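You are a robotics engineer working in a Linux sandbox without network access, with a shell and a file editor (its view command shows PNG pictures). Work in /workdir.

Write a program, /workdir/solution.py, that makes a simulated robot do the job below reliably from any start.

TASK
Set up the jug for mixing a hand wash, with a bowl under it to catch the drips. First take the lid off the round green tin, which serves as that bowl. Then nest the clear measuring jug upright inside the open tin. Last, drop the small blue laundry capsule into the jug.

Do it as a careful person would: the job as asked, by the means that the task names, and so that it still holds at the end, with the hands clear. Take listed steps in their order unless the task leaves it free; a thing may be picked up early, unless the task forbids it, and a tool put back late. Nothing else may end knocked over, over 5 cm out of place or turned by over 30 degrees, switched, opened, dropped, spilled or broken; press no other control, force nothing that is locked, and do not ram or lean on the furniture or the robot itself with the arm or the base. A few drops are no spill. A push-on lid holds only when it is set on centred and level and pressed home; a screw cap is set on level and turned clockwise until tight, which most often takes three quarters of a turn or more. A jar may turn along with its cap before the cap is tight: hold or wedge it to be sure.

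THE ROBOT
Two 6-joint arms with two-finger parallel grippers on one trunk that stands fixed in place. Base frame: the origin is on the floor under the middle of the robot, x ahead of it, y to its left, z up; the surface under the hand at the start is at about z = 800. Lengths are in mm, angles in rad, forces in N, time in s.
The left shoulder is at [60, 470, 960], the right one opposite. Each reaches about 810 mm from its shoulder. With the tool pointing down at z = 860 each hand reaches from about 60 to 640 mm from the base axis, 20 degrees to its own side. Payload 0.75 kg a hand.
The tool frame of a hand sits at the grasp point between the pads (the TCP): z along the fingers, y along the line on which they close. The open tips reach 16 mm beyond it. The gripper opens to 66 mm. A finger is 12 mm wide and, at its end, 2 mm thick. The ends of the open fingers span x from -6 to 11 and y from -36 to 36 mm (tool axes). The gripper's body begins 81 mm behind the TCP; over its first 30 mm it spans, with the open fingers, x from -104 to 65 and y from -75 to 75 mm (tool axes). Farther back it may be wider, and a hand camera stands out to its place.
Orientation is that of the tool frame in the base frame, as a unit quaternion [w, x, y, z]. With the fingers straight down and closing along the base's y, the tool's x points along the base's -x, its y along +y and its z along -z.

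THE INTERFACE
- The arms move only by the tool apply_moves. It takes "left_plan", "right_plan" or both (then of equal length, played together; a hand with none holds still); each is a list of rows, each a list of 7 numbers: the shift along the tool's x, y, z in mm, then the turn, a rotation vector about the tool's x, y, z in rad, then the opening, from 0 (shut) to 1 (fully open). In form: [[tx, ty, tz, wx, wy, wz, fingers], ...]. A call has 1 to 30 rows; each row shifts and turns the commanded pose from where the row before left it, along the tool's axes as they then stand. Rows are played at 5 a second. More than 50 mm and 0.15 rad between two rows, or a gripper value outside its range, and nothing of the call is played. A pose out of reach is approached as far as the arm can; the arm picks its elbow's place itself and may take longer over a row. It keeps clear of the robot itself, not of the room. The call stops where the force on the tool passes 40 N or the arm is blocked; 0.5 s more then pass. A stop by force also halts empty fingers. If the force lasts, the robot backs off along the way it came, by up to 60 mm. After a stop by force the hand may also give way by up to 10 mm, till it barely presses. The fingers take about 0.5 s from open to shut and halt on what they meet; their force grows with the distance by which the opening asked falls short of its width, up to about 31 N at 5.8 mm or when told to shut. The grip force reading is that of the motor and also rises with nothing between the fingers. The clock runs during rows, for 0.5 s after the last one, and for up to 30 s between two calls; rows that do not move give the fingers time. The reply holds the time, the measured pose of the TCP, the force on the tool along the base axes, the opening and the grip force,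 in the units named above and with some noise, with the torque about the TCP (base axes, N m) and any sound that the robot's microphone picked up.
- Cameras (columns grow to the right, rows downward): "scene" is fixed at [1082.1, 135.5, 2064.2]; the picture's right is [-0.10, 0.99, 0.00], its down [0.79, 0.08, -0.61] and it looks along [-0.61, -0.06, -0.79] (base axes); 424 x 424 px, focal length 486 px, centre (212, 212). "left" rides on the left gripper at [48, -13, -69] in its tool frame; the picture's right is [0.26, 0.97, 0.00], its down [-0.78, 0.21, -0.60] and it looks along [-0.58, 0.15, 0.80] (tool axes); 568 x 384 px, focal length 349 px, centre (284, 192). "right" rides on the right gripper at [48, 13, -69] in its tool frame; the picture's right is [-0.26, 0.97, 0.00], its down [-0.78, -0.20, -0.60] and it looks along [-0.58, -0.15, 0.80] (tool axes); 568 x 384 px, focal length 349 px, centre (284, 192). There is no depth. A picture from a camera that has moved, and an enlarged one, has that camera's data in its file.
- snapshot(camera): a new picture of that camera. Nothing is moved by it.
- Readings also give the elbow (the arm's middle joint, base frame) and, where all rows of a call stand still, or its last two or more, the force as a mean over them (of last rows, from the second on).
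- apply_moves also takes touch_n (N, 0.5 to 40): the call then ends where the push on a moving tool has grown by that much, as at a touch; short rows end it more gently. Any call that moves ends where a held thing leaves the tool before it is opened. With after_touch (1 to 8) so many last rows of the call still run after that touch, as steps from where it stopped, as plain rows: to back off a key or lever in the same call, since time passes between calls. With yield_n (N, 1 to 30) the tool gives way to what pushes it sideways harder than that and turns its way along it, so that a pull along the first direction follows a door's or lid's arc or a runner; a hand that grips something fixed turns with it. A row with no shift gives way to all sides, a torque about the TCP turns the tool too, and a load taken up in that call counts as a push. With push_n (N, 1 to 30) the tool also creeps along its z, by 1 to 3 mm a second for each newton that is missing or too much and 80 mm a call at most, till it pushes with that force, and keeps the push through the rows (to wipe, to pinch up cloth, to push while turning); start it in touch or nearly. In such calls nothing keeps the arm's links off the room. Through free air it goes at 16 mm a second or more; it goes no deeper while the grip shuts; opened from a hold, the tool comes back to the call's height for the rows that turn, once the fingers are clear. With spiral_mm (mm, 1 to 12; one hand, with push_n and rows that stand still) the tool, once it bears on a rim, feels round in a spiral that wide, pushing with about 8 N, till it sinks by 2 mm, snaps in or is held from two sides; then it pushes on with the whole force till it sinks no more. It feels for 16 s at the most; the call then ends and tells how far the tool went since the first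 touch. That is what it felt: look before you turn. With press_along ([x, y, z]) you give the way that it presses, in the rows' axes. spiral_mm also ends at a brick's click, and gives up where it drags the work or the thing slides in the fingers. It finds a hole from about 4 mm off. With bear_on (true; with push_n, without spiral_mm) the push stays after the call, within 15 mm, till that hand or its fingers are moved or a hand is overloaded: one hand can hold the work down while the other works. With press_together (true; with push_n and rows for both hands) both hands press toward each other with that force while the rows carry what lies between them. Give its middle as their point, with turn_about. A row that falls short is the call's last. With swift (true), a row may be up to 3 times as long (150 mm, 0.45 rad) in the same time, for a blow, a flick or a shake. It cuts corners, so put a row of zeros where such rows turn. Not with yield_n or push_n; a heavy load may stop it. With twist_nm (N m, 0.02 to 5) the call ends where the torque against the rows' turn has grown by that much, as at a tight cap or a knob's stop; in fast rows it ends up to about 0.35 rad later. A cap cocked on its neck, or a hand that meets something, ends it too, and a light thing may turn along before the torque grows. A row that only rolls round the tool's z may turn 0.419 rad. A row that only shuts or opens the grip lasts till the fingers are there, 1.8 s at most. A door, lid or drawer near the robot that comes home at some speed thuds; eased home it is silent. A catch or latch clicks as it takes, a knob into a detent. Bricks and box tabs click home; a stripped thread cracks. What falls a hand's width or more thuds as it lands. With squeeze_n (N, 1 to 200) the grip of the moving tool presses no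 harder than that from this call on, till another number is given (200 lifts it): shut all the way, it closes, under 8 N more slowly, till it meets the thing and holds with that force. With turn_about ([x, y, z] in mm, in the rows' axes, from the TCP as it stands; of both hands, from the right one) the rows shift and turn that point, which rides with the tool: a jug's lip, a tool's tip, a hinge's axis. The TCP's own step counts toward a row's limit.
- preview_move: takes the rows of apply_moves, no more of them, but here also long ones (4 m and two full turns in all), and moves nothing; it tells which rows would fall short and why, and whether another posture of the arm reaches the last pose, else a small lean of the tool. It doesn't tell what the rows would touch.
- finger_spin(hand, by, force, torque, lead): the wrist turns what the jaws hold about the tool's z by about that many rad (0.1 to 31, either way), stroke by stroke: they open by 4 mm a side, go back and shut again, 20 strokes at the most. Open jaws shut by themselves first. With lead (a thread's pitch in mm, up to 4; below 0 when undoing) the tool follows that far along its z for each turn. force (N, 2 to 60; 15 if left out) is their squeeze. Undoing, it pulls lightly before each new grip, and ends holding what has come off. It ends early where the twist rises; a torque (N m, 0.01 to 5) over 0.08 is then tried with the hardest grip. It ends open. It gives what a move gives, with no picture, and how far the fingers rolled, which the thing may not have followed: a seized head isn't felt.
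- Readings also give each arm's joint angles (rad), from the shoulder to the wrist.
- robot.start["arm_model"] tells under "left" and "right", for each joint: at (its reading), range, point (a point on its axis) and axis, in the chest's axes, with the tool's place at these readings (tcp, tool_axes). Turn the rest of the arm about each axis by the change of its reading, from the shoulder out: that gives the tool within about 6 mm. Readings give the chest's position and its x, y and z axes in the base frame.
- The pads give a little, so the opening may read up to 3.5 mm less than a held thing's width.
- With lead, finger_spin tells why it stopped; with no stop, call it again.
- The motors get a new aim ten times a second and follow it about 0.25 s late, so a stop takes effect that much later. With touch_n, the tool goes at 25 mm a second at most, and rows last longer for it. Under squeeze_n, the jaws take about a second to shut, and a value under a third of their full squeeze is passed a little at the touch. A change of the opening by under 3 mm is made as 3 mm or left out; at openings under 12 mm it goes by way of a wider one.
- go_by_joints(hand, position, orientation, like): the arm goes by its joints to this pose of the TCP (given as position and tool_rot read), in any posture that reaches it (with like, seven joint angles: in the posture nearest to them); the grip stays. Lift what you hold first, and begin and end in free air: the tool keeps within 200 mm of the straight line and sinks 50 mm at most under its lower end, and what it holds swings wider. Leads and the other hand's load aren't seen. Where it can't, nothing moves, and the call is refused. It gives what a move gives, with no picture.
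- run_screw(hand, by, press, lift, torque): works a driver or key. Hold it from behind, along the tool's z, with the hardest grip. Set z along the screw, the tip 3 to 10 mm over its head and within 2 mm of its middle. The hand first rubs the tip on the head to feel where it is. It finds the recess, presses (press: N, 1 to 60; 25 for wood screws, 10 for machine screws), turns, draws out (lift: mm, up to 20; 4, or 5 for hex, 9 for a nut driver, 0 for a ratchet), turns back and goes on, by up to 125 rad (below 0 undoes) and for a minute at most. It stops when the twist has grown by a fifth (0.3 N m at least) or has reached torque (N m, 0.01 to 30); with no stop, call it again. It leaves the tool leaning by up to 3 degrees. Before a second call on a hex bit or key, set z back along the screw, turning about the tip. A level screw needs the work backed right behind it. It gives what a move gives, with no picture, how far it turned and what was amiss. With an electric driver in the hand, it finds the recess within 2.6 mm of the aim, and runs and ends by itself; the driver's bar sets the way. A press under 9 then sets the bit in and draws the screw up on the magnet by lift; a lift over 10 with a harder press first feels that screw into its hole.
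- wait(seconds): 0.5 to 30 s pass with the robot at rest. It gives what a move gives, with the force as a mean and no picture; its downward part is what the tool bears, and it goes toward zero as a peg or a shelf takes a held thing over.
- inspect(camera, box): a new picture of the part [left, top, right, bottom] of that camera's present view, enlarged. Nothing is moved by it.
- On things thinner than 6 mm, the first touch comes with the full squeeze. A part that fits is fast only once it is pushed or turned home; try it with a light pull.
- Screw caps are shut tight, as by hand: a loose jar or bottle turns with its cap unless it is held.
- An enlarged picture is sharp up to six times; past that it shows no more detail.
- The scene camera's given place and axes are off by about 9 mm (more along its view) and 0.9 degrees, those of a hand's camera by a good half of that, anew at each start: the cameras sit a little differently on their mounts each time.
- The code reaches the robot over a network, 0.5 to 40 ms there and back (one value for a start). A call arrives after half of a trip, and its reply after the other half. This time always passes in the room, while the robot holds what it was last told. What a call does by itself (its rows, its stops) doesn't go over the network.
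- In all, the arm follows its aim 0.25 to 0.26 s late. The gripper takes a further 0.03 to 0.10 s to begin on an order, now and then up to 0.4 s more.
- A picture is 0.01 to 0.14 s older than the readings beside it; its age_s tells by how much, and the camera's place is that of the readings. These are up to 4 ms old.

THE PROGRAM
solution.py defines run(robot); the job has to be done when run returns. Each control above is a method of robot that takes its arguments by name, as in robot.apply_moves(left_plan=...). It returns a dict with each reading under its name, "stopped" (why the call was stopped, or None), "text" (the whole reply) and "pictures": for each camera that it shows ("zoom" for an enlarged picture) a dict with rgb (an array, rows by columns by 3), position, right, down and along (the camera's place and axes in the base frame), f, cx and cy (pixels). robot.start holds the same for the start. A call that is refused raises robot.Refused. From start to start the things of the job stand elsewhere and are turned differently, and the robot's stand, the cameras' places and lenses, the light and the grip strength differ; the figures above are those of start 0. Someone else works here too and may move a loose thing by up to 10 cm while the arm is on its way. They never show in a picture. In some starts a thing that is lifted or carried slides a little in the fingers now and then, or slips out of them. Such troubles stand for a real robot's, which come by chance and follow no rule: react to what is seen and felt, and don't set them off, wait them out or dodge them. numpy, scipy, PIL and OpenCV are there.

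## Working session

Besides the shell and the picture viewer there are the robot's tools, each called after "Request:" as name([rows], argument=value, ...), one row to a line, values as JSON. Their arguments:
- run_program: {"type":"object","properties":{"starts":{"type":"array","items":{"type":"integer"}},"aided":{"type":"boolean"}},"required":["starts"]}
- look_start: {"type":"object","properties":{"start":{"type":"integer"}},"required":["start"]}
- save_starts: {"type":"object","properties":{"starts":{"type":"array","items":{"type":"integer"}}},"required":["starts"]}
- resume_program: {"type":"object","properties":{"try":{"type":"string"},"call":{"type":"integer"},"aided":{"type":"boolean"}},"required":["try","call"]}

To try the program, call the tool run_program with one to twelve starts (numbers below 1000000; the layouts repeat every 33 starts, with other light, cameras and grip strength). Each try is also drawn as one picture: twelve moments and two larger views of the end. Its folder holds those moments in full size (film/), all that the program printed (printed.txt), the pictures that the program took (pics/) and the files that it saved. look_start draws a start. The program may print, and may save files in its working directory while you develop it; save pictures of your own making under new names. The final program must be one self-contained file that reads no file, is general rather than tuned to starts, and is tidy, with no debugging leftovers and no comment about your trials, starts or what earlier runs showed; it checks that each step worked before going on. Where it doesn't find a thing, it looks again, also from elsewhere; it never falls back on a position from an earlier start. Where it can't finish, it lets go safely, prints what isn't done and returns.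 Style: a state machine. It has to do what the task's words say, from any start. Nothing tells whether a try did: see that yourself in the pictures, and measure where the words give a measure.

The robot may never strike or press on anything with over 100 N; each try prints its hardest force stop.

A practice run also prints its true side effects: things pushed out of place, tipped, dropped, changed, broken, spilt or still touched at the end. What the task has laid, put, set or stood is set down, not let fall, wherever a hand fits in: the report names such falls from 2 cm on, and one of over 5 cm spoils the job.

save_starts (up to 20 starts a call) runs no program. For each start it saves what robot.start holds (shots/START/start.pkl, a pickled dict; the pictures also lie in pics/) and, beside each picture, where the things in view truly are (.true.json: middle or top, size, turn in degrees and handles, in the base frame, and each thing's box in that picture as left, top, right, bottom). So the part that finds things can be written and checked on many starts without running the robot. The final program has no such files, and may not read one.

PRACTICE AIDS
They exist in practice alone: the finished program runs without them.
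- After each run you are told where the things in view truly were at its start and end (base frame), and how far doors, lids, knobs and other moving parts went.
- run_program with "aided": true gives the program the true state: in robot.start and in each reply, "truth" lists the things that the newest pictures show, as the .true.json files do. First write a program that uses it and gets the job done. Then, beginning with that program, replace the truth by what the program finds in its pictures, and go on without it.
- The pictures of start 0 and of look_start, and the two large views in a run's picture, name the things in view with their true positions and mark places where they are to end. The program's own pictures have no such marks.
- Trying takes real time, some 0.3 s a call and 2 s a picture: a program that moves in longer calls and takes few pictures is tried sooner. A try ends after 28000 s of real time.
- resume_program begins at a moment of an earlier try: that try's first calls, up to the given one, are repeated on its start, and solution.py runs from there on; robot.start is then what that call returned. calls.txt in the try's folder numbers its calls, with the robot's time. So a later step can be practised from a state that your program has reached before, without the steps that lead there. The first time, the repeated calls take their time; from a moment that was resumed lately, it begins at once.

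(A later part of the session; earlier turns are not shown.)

```bash
cd /workdir && cat src/00_head.py src/10_arm.py src/60_bench.py
```

```text
"""Open the green tin, nest the measuring jug in it and drop the capsule into the jug.

The job is a state machine (class Job). Its SURVEY state looks at the table and
chooses the next step from what it sees, so every step is checked before the
next one begins, and a step that was disturbed is done again.

The arms' readings are good to a few millimetres but off by some degrees, so
things are found by fitting their known shapes to pictures, and every grasp is
steered by the hand's own camera. Lengths are in mm, angles in rad, forces in N.
"""
from collections import Counter
from copy import copy
from dataclasses import dataclass, field, replace
from enum import Enum, auto
from functools import cache, lru_cache, partial

import cv2
import numpy as np
from scipy.spatial.transform import Rotation

UP = np.array([0.0, 0.0, 1.0])
SIDES = ("left", "right")


class Setback(Exception):
    """A step did not work; the table is surveyed anew."""


# ---------------------------------------------------------------- geometry

def norm(v):
    return np.linalg.norm(v, axis=-1)


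def unit(v):
    return v / np.maximum(norm(v), 1e-9)[..., None]


def flat(v):
    """The horizontal part of a vector."""
    return v * (1.0, 1.0, 0.0)


def wrap(angle):
    return (angle + np.pi) % (2 * np.pi) - np.pi


def heading(angle):
    """Horizontal unit vectors at these angles from the base's x."""
    return np.stack([np.cos(angle), np.sin(angle), np.zeros_like(angle)], -1)


def bearing(v):
    return np.arctan2(v[..., 1], v[..., 0])


def about(axis, angle):
    """Rotation matrices about the x (0), y (1) or z (2) axis."""
    i, j = (axis + 1) % 3, (axis + 2) % 3
    m = np.zeros(np.shape(angle) + (3, 3))
    m[..., axis, axis] = 1.0
    m[..., i, i] = m[..., j, j] = np.cos(angle)
    m[..., j, i] = np.sin(angle)
    m[..., i, j] = -np.sin(angle)
    return m


def turn(vector):
    return Rotation.from_rotvec(vector).as_matrix()


def turn_vector(matrix):
    return Rotation.from_matrix(matrix).as_rotvec()


def swing(a, b):
    """The smallest rotation that takes direction a to direction b."""
    axis = np.cross(unit(a), unit(b))
    return turn(unit(axis) * np.arctan2(norm(axis), unit(a) @ unit(b)))


def tool_axes(yaw, lean=0.0, roll=0.0):
    """A tool that points down, its camera looking toward yaw.

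    The fingers lean toward yaw by lean, and to the left of it by roll.
    """
    return about(2, yaw) @ about(0, roll) @ about(1, np.pi - np.asarray(lean))


@dataclass(frozen=True)
class Pose:
    """A position with axes, or an array of them."""
    position: np.ndarray
    axes: np.ndarray = field(default_factory=lambda: np.eye(3))

    def __matmul__(self, other):
        return Pose(self.apply(other.position), self.axes @ other.axes)

    def __getitem__(self, index):
        return Pose(self.position[index], self.axes[index])

    def apply(self, points):
        return self.position + (self.axes @ np.asarray(points)[..., None])[..., 0]

    def inverse(self):
        return Pose(np.zeros(3), np.swapaxes(self.axes, -1, -2)) @ Pose(-self.position)

    def shifted(self, shift):
        return Pose(self.position + shift, self.axes)

    def turned(self, rotation):
        return Pose(self.position, rotation @ self.axes)

    @property
    def yaw(self):
        """The bearing of its x axis once it is swung upright."""
        m = self.axes
        return np.arctan2(m[..., 1, 0] - m[..., 0, 1], m[..., 0, 0] + m[..., 1, 1])

    @property
    def tilt(self):
        return np.arccos(np.clip(self.axes[..., 2, 2], -1, 1))


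def grid(*ranges):
    """All combinations of these values, as one flat array for each range."""
    return [a.ravel() for a in np.meshgrid(*ranges, indexing="ij")]


def lattice(x, y, z):
    return np.stack(grid(x, y, z), -1)


# ---------------------------------------------------------------- arms

FULL_GAP = 66.0
TIP_LENGTH = 16.0
ROW_SHIFT, ROW_TURN, ROWS_PER_CALL = 48.0, 0.145, 30
STRETCH_RESERVE = 28.0      # near full stretch, friction reads as a large force
JOINT_RESERVE = 0.15
MOST_LEAD = 0.08            # of a joint's command over its reading


class Link:
    """The robot's controls, with the newest readings kept at hand."""

    def __init__(self, robot):
        self.robot = robot
        self.readings = robot.start

    def apply_moves(self, **arguments):
        self.readings = self.robot.apply_moves(**arguments)

    def go_by_joints(self, **arguments):
        self.readings = self.robot.go_by_joints(**arguments)

    def picture(self, camera):
        return self.robot.snapshot(camera=camera)["pictures"][camera]


class Arm:
    """Kinematics and moves of one arm, as its motors read them.

    Its six angles are the waist's bearing, the upper arm's slant from the
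    vertical, the elbow's bend and the wrist's roll, bend and roll.
    """

    def __init__(self, link, side):
        self.link, self.side = link, side
        start = link.robot.start
        model = start["arm_model"][side]
        points = np.array(model["point"] + [model["tcp"]]) + start["chest position"]
        self.shoulder = points[1]
        self.upper, self.fore, self.last = norm(np.diff(points[[1, 3, 5, 7]], axis=0))
        self.reach = self.upper + self.fore - STRETCH_RESERVE
        self.limits = np.array(model["range"])[[0, 1, 3, 4, 5, 6]]
        self.limits[1] += self.angles_for(Pose(points[7], np.array(model["tool_axes"]).T))[1] - model["at"][1]
        self.limits[4, 0] = 0.15
        self.opening = 1.0
        self.command = self.angles      # the soft joints trail it
        self.adrift = True              # while the command is known only roughly

    @property
    def reading(self):
        w, x, y, z = self.link.readings[self.side + "_tool_rot"]
        return Pose(np.array(self.link.readings[self.side + "_position"]),
                    Rotation.from_quat([x, y, z, w]).as_matrix())

    @property
    def angles(self):
        return self.angles_for(self.reading)

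    @property
    def gap(self):
        return self.link.readings[self.side + "_finger_gap"]

    @property
    def force(self):
        return np.array(self.link.readings[self.side + "_contact_force"])

    def angles_for(self, reading):
        """The angles at which the tool's pose reads like this, with the elbow up."""
        line = reading.position - self.last * reading.axes[..., 2] - self.shoulder
        a, b = self.upper, self.fore
        c = np.clip(norm(line), 20.0, a + b - 0.01)
        waist = bearing(line)
        slant = (np.arctan2(norm(flat(line)), line[..., 2])
                 - np.arccos((a * a + c * c - b * b) / (2 * a * c)))
        bend = np.arccos((c * c - a * a - b * b) / (2 * a * b))
        m = about(1, -slant - bend) @ about(2, -waist) @ reading.axes
        return np.stack([waist, slant, bend, np.arctan2(m[..., 1, 2], m[..., 0, 2]),
                         np.arccos(np.clip(m[..., 2, 2], -1, 1)),
                         np.arctan2(m[..., 2, 1], -m[..., 2, 0])], -1)

    @staticmethod
    def forearm_axes(q):
        return about(2, q[..., 0]) @ about(1, q[..., 1] + q[..., 2]) @ about(2, q[..., 3])

    def elbow(self, q):
        return self.shoulder + self.upper * (about(2, q[..., 0]) @ about(1, q[..., 1]))[..., 2]

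    def wrist(self, q):
        return self.elbow(q) + self.fore * self.forearm_axes(q)[..., 2]

    def reading_at(self, q):
        axes = self.forearm_axes(q) @ about(1, q[..., 4]) @ about(2, q[..., 5])
        return Pose(self.wrist(q) + self.last * axes[..., 2], axes)

    def stretch(self, q):
        return norm(self.wrist(q) - self.shoulder)

    def reaches(self, q, slack=0.0):
        """Whether the arm takes these angles; slack (0 to 1) spends that part of its reserve."""
        reserve = JOINT_RESERVE * (1 - slack)
        inside = (q > self.limits[:, 0] + reserve) & (q < self.limits[:, 1] - reserve)
        line = self.wrist(q) - self.shoulder
        return (inside.all(-1) & (norm(flat(line)) > 150 - 40 * slack)
                & (norm(line) < self.reach + (STRETCH_RESERVE - 3) * slack))

    def within_limits(self, path):
        """A path's angles, each held back where its joint ends."""
        return np.clip(np.unwrap(path, axis=0), *(self.limits + (0.05, -0.05)).T)

    def friction_lead(self, q, direction):
        """How far the command has to be ahead for the joints to move this way."""
        lever = norm(flat(self.wrist(q) - self.shoulder))
        forward = (0.001, -0.007, 0.0, 0.003, 0.003, 0.002)
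        backward = (-0.003, -0.010 - 0.000055 * lever, -0.015, -0.003, -0.003, -0.003)
        return np.where(direction > 0, forward, backward)

    def follow(self, path):
        """Go through these angles, one row each."""
        q, command, steps = self.angles, self.command, []
        lead = np.clip(wrap(command - q), -MOST_LEAD, MOST_LEAD)
        for aim in path:
            step = aim - q
            lack = self.friction_lead(aim, step) - lead
            rate = np.maximum((lack * step > 0) * abs(step) / 0.003, norm(step) / 0.5)
            lead = lead + np.minimum(rate, 1) * lack
            steps.append((self.rows(command, aim + lead), aim + lead))
            q, command = aim, aim + lead
        while steps:
            rows = []
            while steps and len(rows) < ROWS_PER_CALL - 4:
                more, command = steps.pop(0)
                rows += more
            self.play(rows, command)

    def push(self, shift):
        """Shift the command, whether or not the tool can follow."""
        command = self.angles_for(self.reading_at(self.command).shifted(shift))
        self.play(self.rows(self.command, command), command)

    def grip(self, gap, rows=2, **options):
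        self.opening = float(np.clip(gap / FULL_GAP, 0, 1))
        self.play([[0, 0, 0, 0, 0, 0, self.opening]] * rows, self.command, **options)

    def rows(self, start, end):
        """The fewest rows that take the command from one set of angles to another."""
        change = self.reading_at(start).inverse() @ self.reading_at(end)
        shift, twist = change.position, turn_vector(change.axes)
        n = int(max(norm(shift) / ROW_SHIFT, norm(twist) / ROW_TURN)) + 1
        return [[float(v) for v in (*(turn(-twist * i / n) @ shift / n), *(twist / n), self.opening)]
                for i in range(n)]

    def play(self, rows, command, **options):
        self.link.apply_moves(**{self.side + "_plan": rows}, **options)
        self.arrive(command)

    def anchor(self, command):
        """Rows only change the command; this tells it outright, so that it is known."""
        pose = self.reading_at(command)
        self.link.go_by_joints(hand=self.side, position=pose.position.tolist(),
                               orientation=np.roll(Rotation.from_matrix(pose.axes).as_quat(), 1).tolist(),
                               like=list(self.link.robot.start[self.side + "_joint angles"]))
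        self.adrift = False
        self.arrive(command)

    def arrive(self, command):
        stopped, short = self.link.readings["stopped"], "out of reach" in self.link.readings["text"]
        self.command = self.angles if stopped or short else command
        if stopped:
            raise Setback(f"the {self.side} arm stopped: {stopped}")
        if short and not self.adrift:
            self.adrift = True
            raise Setback(f"the {self.side} arm fell short of its path")


# ---------------------------------------------------------------- looking at the table

WORK_AREA = ((190, 710), (-640, 640))
CELL = 10
SEARCH_RADIUS = 130.0
HAND_ERROR = 50.0                   # by this much two views may differ on where a thing is
FINGER_ROOM = 60.0
LOOKOUT_HEIGHT = TABLE + 220        # least height of a hand that does not know what is under it


def table_points(spacing):
    x, y = grid(*(np.arange(low, high + 1, spacing) for low, high in WORK_AREA))
    return np.c_[x, y, np.full(len(x), TABLE)]


CELLS = table_points(CELL).reshape(-1, np.ptp(WORK_AREA[1]) // CELL + 1, 3)


def rest_pose(hand, yaw=0.0, lean=0.0):
    axes = tool_axes(yaw, lean)
    return Pose(hand.shoulder + (220, 30 * np.sign(hand.shoulder[1]), 390) + hand.last * axes[:, 2], axes)


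def lookout(hand, place, best_slant):
    """The best pose from which a hand's camera looks down on a place, and its cost."""
    spin, slant, distance = grid(ring(16), np.linspace(0, 0.9, 10), (335.0, 375.0, 420.0, 480.0))
    sight = tool_axes(bearing(place - hand.shoulder), slant) @ about(2, spin)
    cameras = Pose(place - distance[:, None] * sight[..., 2], sight @ about(0, -0.1))
    tools = cameras @ hand.mount.inverse()
    q = hand.solve(tools)
    costs = 6 * (slant - best_slant) ** 2 + 0.006 * distance + 0.1 * abs(q - hand.angles).sum(-1)
    costs[~hand.reaches(q) | (tools.position[:, 2] < LOOKOUT_HEIGHT)] = np.inf
    return tools[np.argmin(costs)], costs.min()


def outline(place, radius, height):
    return np.vstack([flat(place) + beads(16, radius, TABLE + z, 0)[:, :3] for z in (0, height)])


class Bench:
    """The things on the table as last seen, and the empty hands' moves over them."""

    def __init__(self, link):
        self.link = link
        self.hands = [Hand(link, side) for side in SIDES]
        self.things = {}
        self.views = []             # since the survey began
        self.scene = None
        self.front = np.inf         # the table is known to come this near to the robot

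    def cylinders(self, but=None):
        return np.vstack([np.empty((0, 4))] + [t.cylinders for name, t in self.things.items() if name != but])

    def go(self, hand, pose, layer=ALL_THINGS):
        """Bring a hand to a pose, over the things; the other hand makes way first."""
        for other in self.hands:
            if other is not hand or other.adrift:
                self.park(other)
        self.fly(hand, pose, layer)

    def fly(self, hand, pose, layer=ALL_THINGS):
        cylinders = np.vstack([self.cylinders(), layer])
        hand.follow(route(hand, hand.tool, pose, cylinders, hand_spheres(hand.gap))[0])

    def park(self, hand):
        if hand.adrift:
            hand.follow(ascent(hand, hand.tool, LOOKOUT_HEIGHT + 40, 20.0))
            hand.anchor(hand.solve(rest_pose(hand)))
        elif norm(hand.tool.position - rest_pose(hand).position) > 40:
            self.fly(hand, rest_pose(hand))

    def forget_views(self):
        self.views, self.scene = [], None

    def look_at(self, place, slant=0.0, height=0.0):
        options = [(hand, *lookout(hand, on_table(place, height), slant)) for hand in self.hands]
        hand, pose, cost = min(options, key=lambda option: option[2])
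        if not np.isfinite(cost):
            raise Setback("no hand can look there")
        self.go(hand, pose)
        self.views.append(hand.look())
        return hand, self.views[-1]

    def places(self, kinds):
        """Where to look for a thing: where it was, where the scene camera suggests, everywhere."""
        last = self.things.get(kinds[0].name)
        if last:
            yield last.position
        if self.scene is None:
            for hand in self.hands:
                self.park(hand)
            self.scene = View(self.link.picture("scene"))
        points = table_points(6)
        score = np.max([scores(self.scene, kind.round_shape or kind.shape, points + kind.foot * UP, np.eye(3), 1)
                        for kind in kinds], 0)
        yield from points[peaks(points, score * (score > 0.3), 2, 90.0)]
        near = last.position if last else points.mean(0)
        sweep = lattice((330.0, 510.0), np.linspace(-475, 475, 6), TABLE)
        yield from sweep[np.argsort(norm(sweep - near))]

    def sight(self, kinds, place, radius, more_slant=0.0):
        hand, view = self.look_at(place, kinds[0].slant + more_slant)
        found = [(sighting, kind) for kind in kinds if (sighting := locate(view, kind, place, radius))]
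        if not found:
            return None, None
        sighting, kind = max(found, key=lambda option: option[0].merit)
        if kind.is_level:
            hand.level_by(view, sighting)
        return sighting, kind

    def find_standing(self, kinds, place):
        """A thing that stands near a place; one that is partly hidden is viewed again."""
        sighting, kind = self.sight(kinds, place, SEARCH_RADIUS)
        for radius, more_slant in ((50.0, 0.0), (20.0, 0.35)):
            if sighting and sighting.seen < 0.7:
                sighting, kind = self.sight(kinds, sighting.pose.position, radius, more_slant)
        return sighting and Thing(kind, Pose(on_table(sighting.pose.position, kind.foot), sighting.pose.axes))

    def find_tipped(self, kind):
        """A thing that lies or leans near where it was last seen."""
        last, sightings = self.things[kind.name].position, []
        for place in (last, *(last + 1.25 * SEARCH_RADIUS * heading(ring(6)))):
            place = np.r_[np.clip(place[:2], *np.transpose(WORK_AREA)), TABLE]
            views = [self.look_at(place, slant, 0.7 * kind.height)[1] for slant in (0.0, 0.5)]
            sightings += filter(None, [locate_tipped(views, kind, place, SEARCH_RADIUS)])
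            if best_of(sightings, 0.68, 0.7):
                break
        best = best_of(sightings, 0.0, 0.0)
        return best and Thing(kind, best.pose)

    def find(self, *kinds):
        """Find a thing that may look like any of these kinds, or has been upset since it was last seen."""
        name = kinds[0].name
        thing = next(filter(None, (self.find_standing(kinds, place) for place in self.places(kinds))), None)
        if thing is None and name in TIPPED and name in self.things:
            thing = self.find_tipped(TIPPED[name])
        if thing is None:
            raise Setback(f"the {name} is nowhere to be seen")
        self.things[name] = thing
        return thing

    def find_nested(self):
        """The jug, if the newest view shows it standing in the tin."""
        view, tin = self.views[-1], self.things["tin"]
        outer = "jug" in self.things and track(view, tin, HAND_ERROR)
        inner = outer and locate_nested(view, self.things["jug"], outer.pose)
        if inner:
            relative = outer.pose.inverse() @ inner.pose
            self.things["jug"] = Thing(replace(JUG, shape=partial(nested_shape, relative)), tin.pose @ relative)
            return self.things["jug"]
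        return None

    def floor_plan(self):
        """Which cells of the table are bare and which are not, each as its steepest view shows it."""
        bare, steepest = np.zeros(CELLS.shape[:2], bool), np.zeros(CELLS.shape[:2])
        for view in self.views:
            view = copy(view)
            view.valid = view.valid.copy()
            for thing in self.things.values():
                view.hide(outline(thing.position, thing.kind.radius + 12, thing.kind.foot + thing.kind.height), 2)
            pixels = view.project(CELLS)
            steepness = unit(view.pose.position - CELLS)[..., 2]
            shown = view.sees(pixels) & (steepness > 0.68) & (CELLS[..., 0] > self.front)
            if shown.sum() < 100:
                continue
            colour = cv2.remap(cv2.GaussianBlur(view.rgb, (0, 0), 3).astype(np.float32),
                               pixels.astype(np.float32), None, cv2.INTER_LINEAR)
            light = np.log(colour.mean(-1) + 30)
            odd = shown & ((light > min(np.percentile(light[shown], 35) + 0.42, np.log(WHITE + 50)))
                           | (np.ptp(colour, axis=-1) > 0.3 * (colour.max(-1) + 20)))
            odd = cv2.dilate(odd.astype(np.uint8), np.ones((3, 3))) > 0
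            better = (shown | odd) & (steepness > steepest)
            bare[better], steepest[better] = ~odd[better], steepness[better]
        return bare, (steepest > 0) & ~bare

    def spots(self, thing):
        """Spots with room for a thing, the best first: each with its cost and whether it was seen bare."""
        bare, cluttered = self.floor_plan()
        radius = max(thing.kind.radius, FINGER_ROOM)
        cover = disc(round(radius / CELL) - 1)
        unknown = cv2.filter2D((~bare).astype(np.float32), -1, cover / cover.sum())
        room = CELL * cv2.distanceTransform((~cluttered).astype(np.uint8), cv2.DIST_L2, 5).clip(0, 50) - radius
        usable = (room > 0) & (CELLS[..., 0] > self.front + thing.kind.foot_radius - CELL)
        costs = 0.15 * norm(flat(CELLS - thing.position)) + 15 * unknown + 35 * np.maximum(1 - room / 30, 0) ** 2
        for other in self.things.values():
            if other is not thing:
                room = cylinder_gap(CELLS[..., None, :], thing.kind.foot_radius, other.cylinders)
                outside = norm(flat(CELLS - other.position)) > other.kind.radius + thing.kind.foot_radius
                usable &= outside & (room > 25)
                costs -= np.minimum(room, 45) if other.kind is TIN else 0.7 * np.minimum(room, 100)
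        return [(tuple(CELLS[usable][i]), costs[usable][i] / 30, unknown[usable][i] < 0.04)
                for i in peaks(CELLS[usable], 1000 - costs[usable], 80, 35.0)]

    def plan_aside(self, thing, planner):
        """The best of a planner's plans to put a thing on a bare spot."""
        planner, looked = cache(planner), []
        for _ in range(8):
            plan, least, is_bare = None, np.inf, True
            for spot, cost, bare in self.spots(thing):
                if cost < least and (option := planner(spot)) and cost + option.cost < least:
                    plan, least, is_bare = option, cost + option.cost, bare
            if is_bare or any(norm(plan.goal.position - place) < 30 for place in looked):
                return plan
            looked.append(plan.goal.position)
            self.look_at(plan.goal.position)
        return None
```

```bash
cd /workdir && cat src/70_errand.py src/80_job.py
```

```text
# ---------------------------------------------------------------- handling

JUG_SEAT = Pose(np.array([3.0, 0.0, TIN_FLOOR]))        # off centre, so that its handle clears the tin
LAST_LEG = TIN_RADIUS + JUG_FOOT + 15
SINKING_FORCE = 7.0         # what the joints' friction reads as while the hand sinks freely


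class Errand:
    """One thing's way from where it lies to where it is let go."""

    def __init__(self, bench, plan):
        self.bench, self.plan = bench, plan
        self.hand, self.grip, self.kind = plan.hand, plan.grip, plan.thing.kind
        self.first_grasp = self.grasp = plan.grasp
        self.origin = plan.thing.pose
        self.gripping = False

    @property
    def holding(self):
        least, most = self.grip.held_gaps
        return self.gripping and least < self.hand.gap < most

    @property
    def load(self):
        """The pose of the thing in the fingers."""
        return self.hand.tool @ self.grasp.inverse()

    @property
    def sag(self):
        """By how much the hand was lower than it read when it took the thing."""
        return np.clip(self.origin.position[2] - self.plan.thing.position[2], 0.0, 15.0)

    def look(self):
        view = self.hand.look()
        if self.holding and self.kind in CAPSULES:
            bulk = np.vstack([beads(12, self.kind.radius + 3, z, 0)[:, :3] for z in (-4, self.kind.height + 2)])
            view.hide(self.load.apply(bulk), 4)
        return view

    def watch(self, name, radius):
        """Measure a thing's pose anew from the hand."""
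        thing, view = self.bench.things[name], self.look()
        sighting = track(view, thing, radius)
        if sighting is None:
            raise Setback(f"the {name} is no longer where it was")
        if thing.kind.is_level:
            self.hand.level_by(view, sighting)
        self.bench.things[name] = Thing(thing.kind, sighting.pose)
        return sighting.pose

    def steer(self):
        """Come down to the grasp in stages, looking after every move; gives the thing's pose."""
        hand, name, up = self.hand, self.kind.name, self.plan.thing.up
        pose = self.watch(name, HAND_ERROR)
        for height in (self.grip.depth + 13, 10.0, 0.0):
            for attempt in range(6):
                hand.move((pose @ self.grasp).shifted(height * up), 10.0)
                pose = self.watch(name, 30.0 if self.kind.tilts else 12.0)
                miss = pose.apply(self.grasp.position) + height * up - hand.tool.position
                across = hand.tool.axes[:, 1]
                miss = miss @ np.c_[np.cross(across, up), across, up]
                if (abs(miss) < np.array(self.grip.tolerance) * (1 + height / self.grip.depth + attempt / 4)).all():
                    break
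            else:
                raise Setback(f"the hand does not settle over the {name}")
        return pose

    def pick_up(self):
        hand, grip = self.hand, self.grip
        hovering = (self.origin @ self.grasp).shifted((grip.depth + HOVER) * self.plan.thing.up)
        self.bench.go(hand, hovering, SMALL_THINGS)
        hand.grip(grip.open_gap)
        self.origin = self.steer()
        miss = (self.origin @ self.grasp).inverse().apply(hand.tool.position)
        self.first_grasp = self.grasp = self.grasp @ Pose(miss * (1, 0, 1))
        hand.grip(0.0, 6, squeeze_n=grip.squeeze)
        self.gripping = True
        self.check_hold()
        hand.move(hand.tool.shifted(18 * UP), 5.0)
        self.check_hold()

    def check_hold(self):
        if not self.holding:
            raise Setback(f"the {self.kind.name} is not in the fingers")

    def watch_load(self):
        """Measure how the thing sits in the fingers now."""
        self.check_hold()
        view, tool = self.hand.look(), self.hand.tool
        if self.kind.held_shape and (sighting := track_held(view, self.kind, tool, self.first_grasp)):
            self.grasp = sighting.pose.inverse() @ tool
        return view

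    def bring(self, pose, step):
        """Move the held thing to a pose, setting it upright as far as the reach allows."""
        pose = pose.shifted(self.sag * UP)
        planned = (pose @ self.plan.grasp).axes
        righting = turn_vector(swing(planned @ self.grasp.axes[2], UP))
        for share in (1.0, 0.5, 0.0):
            tool = Pose(pose.position, turn(share * righting) @ planned @ self.grasp.axes.T) @ self.grasp
            if self.hand.reaches(self.hand.solve(tool), 0.3):
                break
        self.hand.move(tool, step)
        self.check_hold()

    def carry(self):
        """Bring the thing over its goal, with a look at it before it comes over what stands there."""
        start, goal = carried(self.origin), carried(self.plan.goal)
        way = goal.position - start.position
        share = 1 - LAST_LEG / max(norm(way), 1.0)
        halt = start.shifted(share * way).turned(about(2, share * wrap(goal.yaw - start.yaw)))
        for pose in (start, halt, goal) if share > 0.25 else (start, goal):
            self.watch_load()
            self.bring(pose, 16.0)

    def hoist(self, tool, step):
        """Take the loaded tool to a pose, over the other things."""
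        cylinders = np.vstack([self.bench.cylinders(but=self.kind.name), SMALL_THINGS])
        riding = loaded_spheres(self.kind, self.grasp)
        self.hand.follow(route(self.hand, self.hand.tool, tool, cylinders, riding, step)[0])
        self.check_hold()

    def set_down(self, pose):
        """Lower the thing until it stands, let go and rise."""
        hand = self.hand
        self.watch_load()
        self.bring(pose.shifted(12 * UP), 8.0)
        pressed = 0.0
        for _ in range(22):
            height = hand.reading.position[2]
            hand.push(-2.5 * UP)
            pressed = max(pressed + 2.5 - (height - hand.reading.position[2]), 0)
            if pressed > (2.5 if hand.force[2] > SINKING_FORCE + 4 else 6.0):
                break
        hand.push(0.7 * pressed * UP)
        self.bench.things[self.kind.name] = Thing(self.kind, pose)
        self.let_go()

    def let_go(self):
        hand, grip = self.hand, self.grip
        hand.grip(max(grip.open_gap - 10, hand.gap + 12), 4, squeeze_n=200)
        self.gripping = False
        hand.follow(ascent(hand, hand.tool, hand.tool.position[2] + grip.depth + HOVER, 10.0))
        hand.grip(FULL_GAP)

    def put_aside(self):
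        self.pick_up()
        if self.kind.tilts:
            self.hoist(carried(self.plan.goal) @ self.grasp, 20.0)
        else:
            self.carry()
        self.set_down(self.plan.goal)

    def centre_over_tin(self, height):
        """Bring the jug's foot over the tin's middle at this height; gives the pose that it is to have."""
        for attempt in range(6):
            view, tin = self.watch_load(), self.bench.things["tin"]
            if height > TIN_HEIGHT:         # lower down, the jug hides too much of the tin
                sighting = track(view, tin, HAND_ERROR) or locate(view, TIN, tin.position, SEARCH_RADIUS)
                if sighting is None:
                    raise Setback("the tin is not under the jug")
                tin = self.bench.things["tin"] = Thing(TIN, sighting.pose)
            goal = Pose(on_table(tin.position), self.plan.goal.axes) @ JUG_SEAT
            if norm(flat(self.load.position - goal.position)) < 5 + attempt:
                return goal
            self.bring(goal.shifted((height - TIN_FLOOR) * UP), 8.0)
        raise Setback("the jug does not settle over the tin")

    def nest(self):
        self.pick_up()
        self.carry()
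        goal = self.centre_over_tin(CARRY_HEIGHT)
        for height in (72.0, 45.0):
            self.bring(goal.shifted((height - TIN_FLOOR) * UP), 8.0)
            goal = self.centre_over_tin(height)
        self.set_down(goal)

    def drop(self):
        self.pick_up()
        hand, tool = self.hand, self.plan.goal @ self.plan.grasp
        jug = self.bench.things["jug"]
        relative = jug.pose.inverse() @ tool
        self.hoist(viewpoint(hand, self.look(), tool, jug, loaded_spheres(self.kind, self.grasp)), 25.0)
        tool = Pose(self.watch("jug", HAND_ERROR).apply(relative.position), tool.axes)
        for pose in (above_mouth(tool), tool):
            hand.move(pose, 10.0)
        self.bench.things["capsule"] = Thing(self.kind, jug.pose)
        self.let_go()

    def break_off(self):
        """Stand a held thing on a safe spot, and take the open hand away."""
        if self.holding:
            spot = self.plan.goal if self.kind.tilts else Pose(self.origin.position, about(2, self.origin.yaw))
            self.hoist((spot @ self.grasp).shifted(25 * UP), 20.0)
            self.set_down(spot)
        else:
            if self.gripping:
                self.bench.things[self.kind.name] = Thing(self.kind, self.load)
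            self.let_go()


# ---------------------------------------------------------------- the job

class State(Enum):
    PREPARE = auto()
    SURVEY = auto()
    OPEN_TIN = auto()
    NEST_JUG = auto()
    DROP_CAPSULE = auto()
    RELAY = auto()
    RECOVER = auto()
    WITHDRAW = auto()
    END = auto()


STEPS = {State.OPEN_TIN: "take the lid off the tin",
         State.NEST_JUG: "nest the jug in the tin",
         State.DROP_CAPSULE: "drop the capsule into the jug"}
ROOMY, NORMAL, TIGHT = -0.6, 0.0, 0.5       # how much of the arms' reserves a plan spends
MOST_SURVEYS = 16
MOST_SETBACKS, MOST_ALIKE = 10, 4


class Job:
    """The state machine: each state's method returns the next state."""

    def __init__(self, robot):
        self.robot = robot
        self.bench = Bench(Link(robot))
        self.errand = None
        self.done = dict.fromkeys(STEPS, False)
        self.surveys = 0
        self.setbacks = Counter()
        self.detour = None
        self.relayed = set()

    @property
    def undone(self):
        return [step for step in STEPS if not self.done[step]]

    def run(self):
        state = State.PREPARE
        while state is not State.END:
            try:
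                state = getattr(self, state.name.lower())()
            except (Setback, self.robot.Refused) as trouble:
                print(f"{state.name}: {trouble}")
                self.setbacks[str(trouble)] += 1
                state = State.RECOVER if self.setbacks.total() < MOST_SETBACKS + 4 else State.END
        for step in self.undone:
            print(f"Not done: {STEPS[step]}.")

    def prepare(self):
        """Calibrate each hand's camera on its fingers, with something light behind them."""
        for hand in self.bench.hands:
            self.bench.park(hand)
            hand.grip(FULL_GAP)
            for yaw, lean in ((0.0, 0.9), (0.0, 1.2), (0.7, 0.9), (-0.7, 0.9), (0.0, 0.3)):
                self.bench.fly(hand, rest_pose(hand, yaw, lean))
                if hand.calibrate():
                    break
        return State.SURVEY

    def survey(self):
        """Find all things, and choose the first step that is not done."""
        bench = self.bench
        bench.forget_views()
        self.surveys += 1

        lid = bench.find(SEATED_LID, LID)
        self.done[State.OPEN_TIN] = lid.kind is LID
        if lid.kind is SEATED_LID:
            bench.things["tin"] = Thing(TIN, Pose(on_table(lid.position)))
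        tin = bench.find(TIN) if lid.kind is LID or "tin" not in bench.things else bench.things["tin"]

        jug = (lid.kind is LID and bench.find_nested()) or bench.find(JUG)
        self.done[State.NEST_JUG] = norm(jug.position - tin.position) < JUG_FOOT and jug.pose.tilt < 0.12
        if not np.isfinite(bench.front):
            bench.front = min(tin.position[0] - TIN_RADIUS, jug.position[0] - JUG_FOOT)

        if blue_in(bench.views[-1], jug):
            capsule = bench.things["capsule"] = Thing(CAPSULES[0], jug.pose)
        else:
            capsule = bench.find(*CAPSULES)
        self.done[State.DROP_CAPSULE] = norm(capsule.position - jug.position) < JUG_FOOT - 5

        return self.undone[0] if self.undone and self.surveys < MOST_SURVEYS else State.WITHDRAW

    def open_tin(self):
        lid = self.bench.things["lid"]
        cylinders = np.vstack([self.bench.things[name].cylinders for name in ("jug", "capsule")])
        for slack in (NORMAL, TIGHT):
            plan = self.bench.plan_aside(lid, lambda spot: cheapest(
                plan_move(hand, lid, spot, cylinders, slack) for hand in self.bench.hands))
            if plan:
                return self.carry_out(plan, Errand.put_aside)
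        raise Setback("there is no spot for the lid within reach")

    def nest_jug(self):
        jug, capsule = self.bench.things["jug"], self.bench.things["capsule"]
        plan = None if jug.kind is TIPPED_JUG else self.plan_nesting(jug, self.slack_for("jug"))
        if plan is None:
            self.detour = self.plan_relay(jug, self.plan_nesting)
            if self.detour is None:
                raise Setback("the jug is out of reach")
            return State.RELAY
        plan_dropping = partial(self.plan_dropping, Thing(JUG, plan.goal))
        if plan_dropping(capsule, self.slack_for("capsule")) is None:
            self.detour = self.plan_relay(capsule, plan_dropping)
            if self.detour:
                return State.RELAY
        if norm(capsule.position - plan.goal.position) < TIN_RADIUS:
            raise Setback("the capsule lies in the tin")
        return self.carry_out(plan, Errand.nest)

    def drop_capsule(self):
        jug, capsule = self.bench.things["jug"], self.bench.things["capsule"]
        for slack in (NORMAL, TIGHT):
            if plan := self.plan_dropping(jug, capsule, slack):
                return self.carry_out(plan, Errand.drop)
        self.detour = self.plan_relay(capsule, partial(self.plan_dropping, jug))
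        if self.detour is None:
            raise Setback("the capsule is out of reach")
        return State.RELAY

    def relay(self):
        """No hand can take a thing straight to its goal: put it where one can."""
        self.relayed.add(self.detour.thing.kind.name)
        return self.carry_out(self.detour, Errand.put_aside)

    def recover(self):
        if self.errand:
            self.errand.hand.mishaps.append(self.errand.hand.tool)
            self.errand.break_off()
            self.errand = None
        hopeful = self.setbacks.total() < MOST_SETBACKS and max(self.setbacks.values()) < MOST_ALIKE
        return State.SURVEY if hopeful else State.WITHDRAW

    def withdraw(self):
        for hand in self.bench.hands:
            self.bench.park(hand)
        return State.END

    def carry_out(self, plan, action):
        self.errand = Errand(self.bench, plan)
        action(self.errand)
        self.errand = None
        return State.SURVEY

    def slack_for(self, name):
        """A thing that has been relayed already is rather fetched at a stretch than relayed again."""
        return TIGHT if name in self.relayed else NORMAL

    def plan_nesting(self, jug, slack):
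        tin, capsule = self.bench.things["tin"], self.bench.things["capsule"]
        spot = on_table(tin.position, TIN_FLOOR)

        def hindrance(goals):
            return 4 * np.maximum(1 - norm(flat(goals.apply((HANDLE_BAR, 0, 0)) - capsule.position)) / 180, 0)

        jug, cylinders = Thing(JUG, jug.pose), self.bench.cylinders(but="jug")
        return cheapest(plan_move(hand, jug, spot, cylinders, slack, hindrance) for hand in self.bench.hands)

    def plan_dropping(self, jug, capsule, slack):
        cylinders = np.vstack([jug.cylinders] + [self.bench.things[name].cylinders for name in ("tin", "lid")])
        return cheapest(plan_drop(hand, capsule, jug, cylinders, slack) for hand in self.bench.hands)

    def plan_relay(self, thing, plan_next):
        """A plan to put a thing on a spot from which the next step has a plan."""
        cylinders = self.bench.cylinders(but=thing.kind.name)

        def planner(slack, next_slack, spot):
            plan = cheapest(plan_move(hand, thing, spot, cylinders, slack) for hand in self.bench.hands)
            following = plan and plan_next(Thing(thing.kind, plan.goal), next_slack)
            return following and replace(plan, cost=plan.cost + 2 * following.cost)

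        for slacks in ((NORMAL, ROOMY), (TIGHT, ROOMY), (TIGHT, NORMAL), (TIGHT, TIGHT)):
            if plan := self.bench.plan_aside(thing, partial(planner, *slacks)):
                return plan
        return None


def run(robot):
    Job(robot).run()
```

```bash
cd /workdir && dev/lg.sh 025_start232 61 100 '' 120 | cut -c1-220; cat dev/lg.sh; cat dev/t_debug.py | head -120
```

```text
61 #21 locate capsule0 ok 0.95/1.00 [461 -2.9 786] tilt 0.1 yaw 25 err [3.5 6.1 -13]
61 #22 locate capsule0 NO 0.57/1.00 [458 -1.2 812] tilt 0.2 yaw 59 err [0.6 7.8 12]
61 #23 locate capsule0 ok 0.69/1.00 [455 4.1 807] tilt 1.0 yaw 26 err [-2.5 13 7.4]
61 STATE NEST_JUG t=96
61 PLAN nest jug right cost 2.3 lean -0.62 az 96 goal [459 -143 804 ] q [1.2 0.9 0.9 -0.3 0.9 -2.3] offs [-6.5 -1.2 0.9]
62 fly l [280 499 1150] miss [0. 0.4 0.5] q [0.1 -0.2 1.5 0. 1.9 0.1]
64 fly r [351 82 1002] miss [0.6 0.7 -0.1] q [1.2 0.9 0.7 -0.3 1.1 -2.4]
65 grip 44 44 [352 84 1002]
66 #24 track jug0 ok 0.90/0.83 [325 115 798] tilt 0.3 yaw -156 err [8.1 -11 -1.7]
67 move r [354 64 979] miss [-0.2 -0.5 -6.2] F [10 24 1.5] gap 44 str 548
68 #25 track jug0 ok 0.82/0.73 [326 113 798] tilt 0.2 yaw -156 err [8.5 -12 -1.2]
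69 move r [355 63 933] miss [0.7 0.8 -0.4] F [1. 2.3 6. ] gap 44 str 533
70 #26 track jug0 ok 0.74/0.37 [328 111 799 ] tilt 0.7 yaw -156 err [10 -15 -1. ]
71 move r [356 62 924] miss [-0.1 -0.7 -2.8] F [-0.6 -2.1 3.7] gap 44 str 530
72 #27 track jug0 ok 0.75/0.33 [328 111 799] tilt 0.4 yaw -156 err [10 -15 -0.5]
73 grip 0.0 6.8 [356 61 920]
74 move r [356 61 938] miss [-0.6 -0.5 -8.2] F [1.8 2.3 -9.8] gap 6.8 str 536
75 #28 track_held jug0 ok 0.97/0.20 [324 111 809] tilt 1.9 yaw -158 err [9.1 -8. 1.8]
76 move r [356 61 1015] miss [-0.4 0.2 -6.5] F [2.8 1.4 -10] gap 6.8 str 560
77 #29 track_held jug0 ok 0.90/0.21 [327 108 889] tilt 1.1 yaw -157 err [9.8 -8.3 4.4]
78 move r [421 -72 1013] miss [-0.9 1. -4.3] F [12 17 0.7] gap 6.5 str 490
79 #30 track_held jug0 ok 0.98/0.20 [395 -21 888] tilt 1.2 yaw -163 err [7. -8.3 1.3]
80 move r [478 -197 1015] miss [-0.6 0.8 -5. ] F [14 11 -0.4] gap 6.5 str 448
81 #31 track_held jug0 NO 0.48/0.23 [460 -140 891] tilt 0.9 yaw -169 err [8.4 -3. 3.2]
81 #32 track tin0 ok 0.88/0.18 [452 -142 796] tilt 1.0 yaw -0 err [4.2 -11 -3.7]
82 move r [468 -197 1015] miss [-0.2 0.1 0.4] F [14 10 0.4] gap 6.5 str 443
83 #33 track_held jug0 ok 0.80/0.20 [449 -144 895 ] tilt 0.6 yaw -167 err [7.1 -7. 3. ]
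83 #34 track tin0 ok 0.83/0.27 [452 -142 795] tilt 1.1 yaw -0 err [4.2 -11 -4.6]
84 move r [468 -196 992] miss [-1.5 0.4 -1.7] F [1. 1.4 5.7] gap 6.5 str 431
85 #35 track_held jug0 ok 0.51/0.38 [463 -134 871] tilt 5.9 yaw -171 err [23 1.8 3.8]
85 #36 track tin0 ok 0.82/0.33 [452 -141 794 ] tilt 0.4 yaw -0 err [4.4 -10 -6. ]
86 move r [463 -198 993] miss [-0.4 -0.1 0.3] F [-13 -8.8 -6. ] gap 6.5 str 449
87 #37 track_held jug0 ok 0.76/0.20 [433 -152 871] tilt 6.6 yaw -168 err [-0.5 -9.6 3.4]
87 #38 track tin0 ok 0.77/0.45 [450 -139 795] tilt 0.5 yaw -0 err [2.5 -8.5 -4.6]
88 move r [466 -194 993] miss [-0.8 -0.6 -6.6] F [15 10 -0.9] gap 6.5 str 432
89 #39 track_held jug0 ok 0.50/0.39 [465 -132 866] tilt 6.9 yaw -172 err [26 2.3 2.8]
89 #40 track tin0 ok 0.77/0.38 [451 -146 802 ] tilt 3.7 yaw -0 err [3.9 -15 2. ]
90 move r [461 -203 994] miss [-0.7 0.4 0.3] F [-10 -6.6 -5.9] gap 6.5 str 452
91 #41 track_held jug0 ok 0.52/0.50 [467 -157 863] tilt 10 yaw -170 err [36 -8.2 -3.1]
91 #42 track tin0 ok 0.79/0.47 [450 -140 797] tilt 1.6 yaw -0 err [2.6 -9. -2.6]
92 move r [459 -197 998 ] miss [0.2 -0.4 0.1] F [-13 -7.1 -5.6] gap 6.5 str 471
93 #43 track_held jug0 ok 0.71/0.21 [410 -144 885] tilt 15 yaw -167 err [-13 -1.9 22]
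93 #44 track tin0 ok 0.75/0.45 [449 -134 799 ] tilt 0.3 yaw -0 err [1.4 -3.9 -1. ]
94 move r [465 -189 993] miss [-0.4 -0.2 -6.8] F [14 9.2 -1.7] gap 6.5 str 435
95 #45 track_held jug0 ok 0.54/0.39 [461 -126 865] tilt 5.4 yaw -171 err [24 3.1 0.1]
95 #46 track tin0 ok 0.76/0.38 [452 -140 794] tilt 0.3 yaw -0 err [4. -9.7 -5.2]
96 move r [462 -197 995] miss [-0.5 0.2 -0.3] F [-13 -8.5 -6. ] gap 6.5 str 453
96 PRINT NEST_JUG: the jug does not settle over the tin
96 STATE RECOVER t=155
99 #47 track_held jug0 ok 0.98/0.21 [311 96 823] tilt 8.0 yaw -153 err [0.8 -12 7.7]
100 move r [355 61 932] miss [-0.6 -1.4 -10] F [10 23 -2.4] gap 6.5 str 534
#!/bin/bash
# lg.sh run from to [grep]
awk -v a=$2 -v b=$3 '$1+0>=a && $1+0<=b' /workdir/runs/$1/out.txt | grep -E "${4:-.}" | sed -E 's/([0-9]{2,})\.[0-9]?([] ])/\1\2/g; s/ [0-9.]+s$//; s/\[ +/[/g' | tr -s ' ' | cut -c1-135 | head -${5:-70}


# ---- dev instrumentation
_plain_run = run
def run(robot):
    import sys,os,time,pickle,traceback; sys.path.insert(0,'/workdir/dev'); from wrap import Logged
    np.set_printoptions(precision=1,suppress=True,linewidth=200)
    G=globals(); r=Logged(robot); os.makedirs('dbg',exist_ok=True); cnt=[0]
    NAMES={'lid':'lid','tin':'mending tin','jug':'measuring jug','capsule':'laundry capsule'}
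    def truth(kind):
        t=r.truth.get(NAMES[kind.name]) or (r.truth.get('mending tin') if kind.name=='lid' else None)
        if not t or 'yaw' not in t: return None
        if kind.tilts: return np.array(t['centre'])
        p=np.array([*t['centre'][:2],t['foot_top_z'][0]+(46 if t['name']!=NAMES[kind.name] else 0)])
        return p-14*heading(np.radians(t['yaw'])) if kind.name=='jug' else p
    last={}
    b0=G['best_of']
    def best(ss,*a): ss=list(ss); last["s"]=ss; return b0(ss,*a)
    G['best_of']=best
    def spy(name,getkind):
        f=G[name]
        def g(view,*a,**k):
            t=time.process_time(); last['s']=[]; s=f(view,*a,**k); view=view[-1] if isinstance(view,list) else view; kind=getkind(a); x=s or max(last['s'],key=lambda s:s.merit,default=None); cnt[0]+=1
            im=(255*(view.rgb/255.)**0.75).astype(np.uint8); T=truth(kind)
            if x:
                for c in (kind.held_shape if name=='track_held' else jug_top_shape if name=='locate_nested' else kind.shape)(x.pose.inverse().apply(view.pose.position)):
                    px=trace(view,c,x.pose.position,x.pose.axes)[1]
                    for p,w,b in zip(px,c.weight*np.ones(len(px)),view.sees(px,c.edge.clear)):
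                        if w>0 and b: cv2.circle(im,(int(p[0]*8),int(p[1]*8)),12,(255,0,0) if s else (255,0,255),-1,cv2.LINE_AA,3)
            msg=f"{name} {kind.name}{int(kind.foot)+bool(kind.tilts)} "+(f"{'ok' if s else 'NO'} {x.support:.2f}/{x.seen:.2f}" if x else 'NONE')
            cv2.putText(im,f"{cnt[0]} {msg}",(3,18),0,0.6,(255,255,0),2); cv2.imwrite(f'dbg/{cnt[0]:03d}.jpg',im[...,::-1])
            pickle.dump((r.n,name,(view.pose.position,view.pose.axes),cv2.imencode('.png',view.valid)[1],[(('T',z.kind.name,z.kind.foot+bool(z.kind.tilts),z.pose.position,z.pose.axes) if isinstance(z,Thing) else ('K',z.name,z.foot+bool(z.tilts)) if isinstance(z,Kind) else ('P',z.position,z.axes) if isinstance(z,Pose) else ('V',z)) for z in a],getattr(view,'n',0)),open(f'dbg/{cnt[0]:03d}.pk','wb'))
            r.say(f' #{cnt[0]}',msg,*((x.pose.position,'tilt %.1f yaw %.0f'%(np.degrees(x.pose.tilt),np.degrees(x.pose.yaw)),*(('err',(x.pose.apply((14,0,72) if kind.name=='jug' else (0,0,17)) if kind.tilts else x.pose.position)-T) if T is not None else ())) if x else ()),'%.1fs'%(time.process_time()-t))
            return s
        G[name]=g
    for n in ('locate','track','track_held','locate_nested','locate_tipped'):
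        if n in G: spy(n,lambda a:getattr(a[0],'kind',a[0]))
    def after(cls,name,fn,before=None):
        f=getattr(cls,name)
        def g(self,*a,**k):
            if before: before(self,*a,**k)
            x=f(self,*a,**k)
            if fn: fn(self,x,*a,**k)
            return x
        setattr(cls,name,g)
    after(Hand,'look',lambda s,v:setattr(v,'n',r.n))
    after(Hand,'calibrate',lambda s,x:r.say('calib',s.side,x,s.mount.position-s.given_mount.position))
    after(Hand,'move',lambda s,x,p,*a:r.say('  move',s.side[0],p.position,'miss',s.tool.position-p.position,'F',s.force,'gap',s.gap,'str',int(s.stretch(s.angles))))
    after(Hand,'push',lambda s,x,d:r.say('  push',d[2].round(1),s.tool.position,'F',s.force))
    after(Hand,'grip',lambda s,x,*a,**k:r.say('  grip',a[0],s.gap,s.tool.position))
    after(Bench,'fly',lambda s,x,h,p,*a:r.say('  fly',h.side[0],p.position,'miss',h.tool.position-p.position,'q',h.angles))
    def plan(s,p,a):
        T=p.thing.pose@p.grasp; r.say('PLAN',a.__name__,p.thing.kind.name,p.hand.side,'cost %.1f lean %.2f az %.0f'%(p.cost,np.arcsin(-T.axes[2,0]),np.degrees(bearing(p.grasp.position))),'goal',p.goal.position,'q',p.hand.solve(T),'offs',np.degrees(p.hand.offsets))
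    after(Job,'carry_out',None,plan)
    def fp(s,x):
        cv2.imwrite(f'dbg/map{r.n:03d}.png',cv2.resize(np.dstack([x[0]*0,x[0]*160,x[1]*255]).astype(np.uint8)[::-1,::-1],None,fx=5,fy=5,interpolation=0))
    after(Bench,'floor_plan',fp)
    for st in State:
        if st is not State.END: after(Job,st.name.lower(),None,lambda s,n=st.name:r.say('STATE',n,'t=%.0f'%r.state['clock']))
    G['print']=lambda *a:(r.say('PRINT',*a),__import__('builtins').print(*a))
    if 'dev_hook' in G: dev_hook(r,after)
    try: _plain_run(r)
    except Exception: r.say(traceback.format_exc()); print("CRASH",traceback.format_exc()[-200:])
    r.say('END t=%.0f'%r.state['clock'],'MB',__import__('resource').getrusage(0).ru_maxrss//1024,'cpu %.0f'%time.process_time())
```

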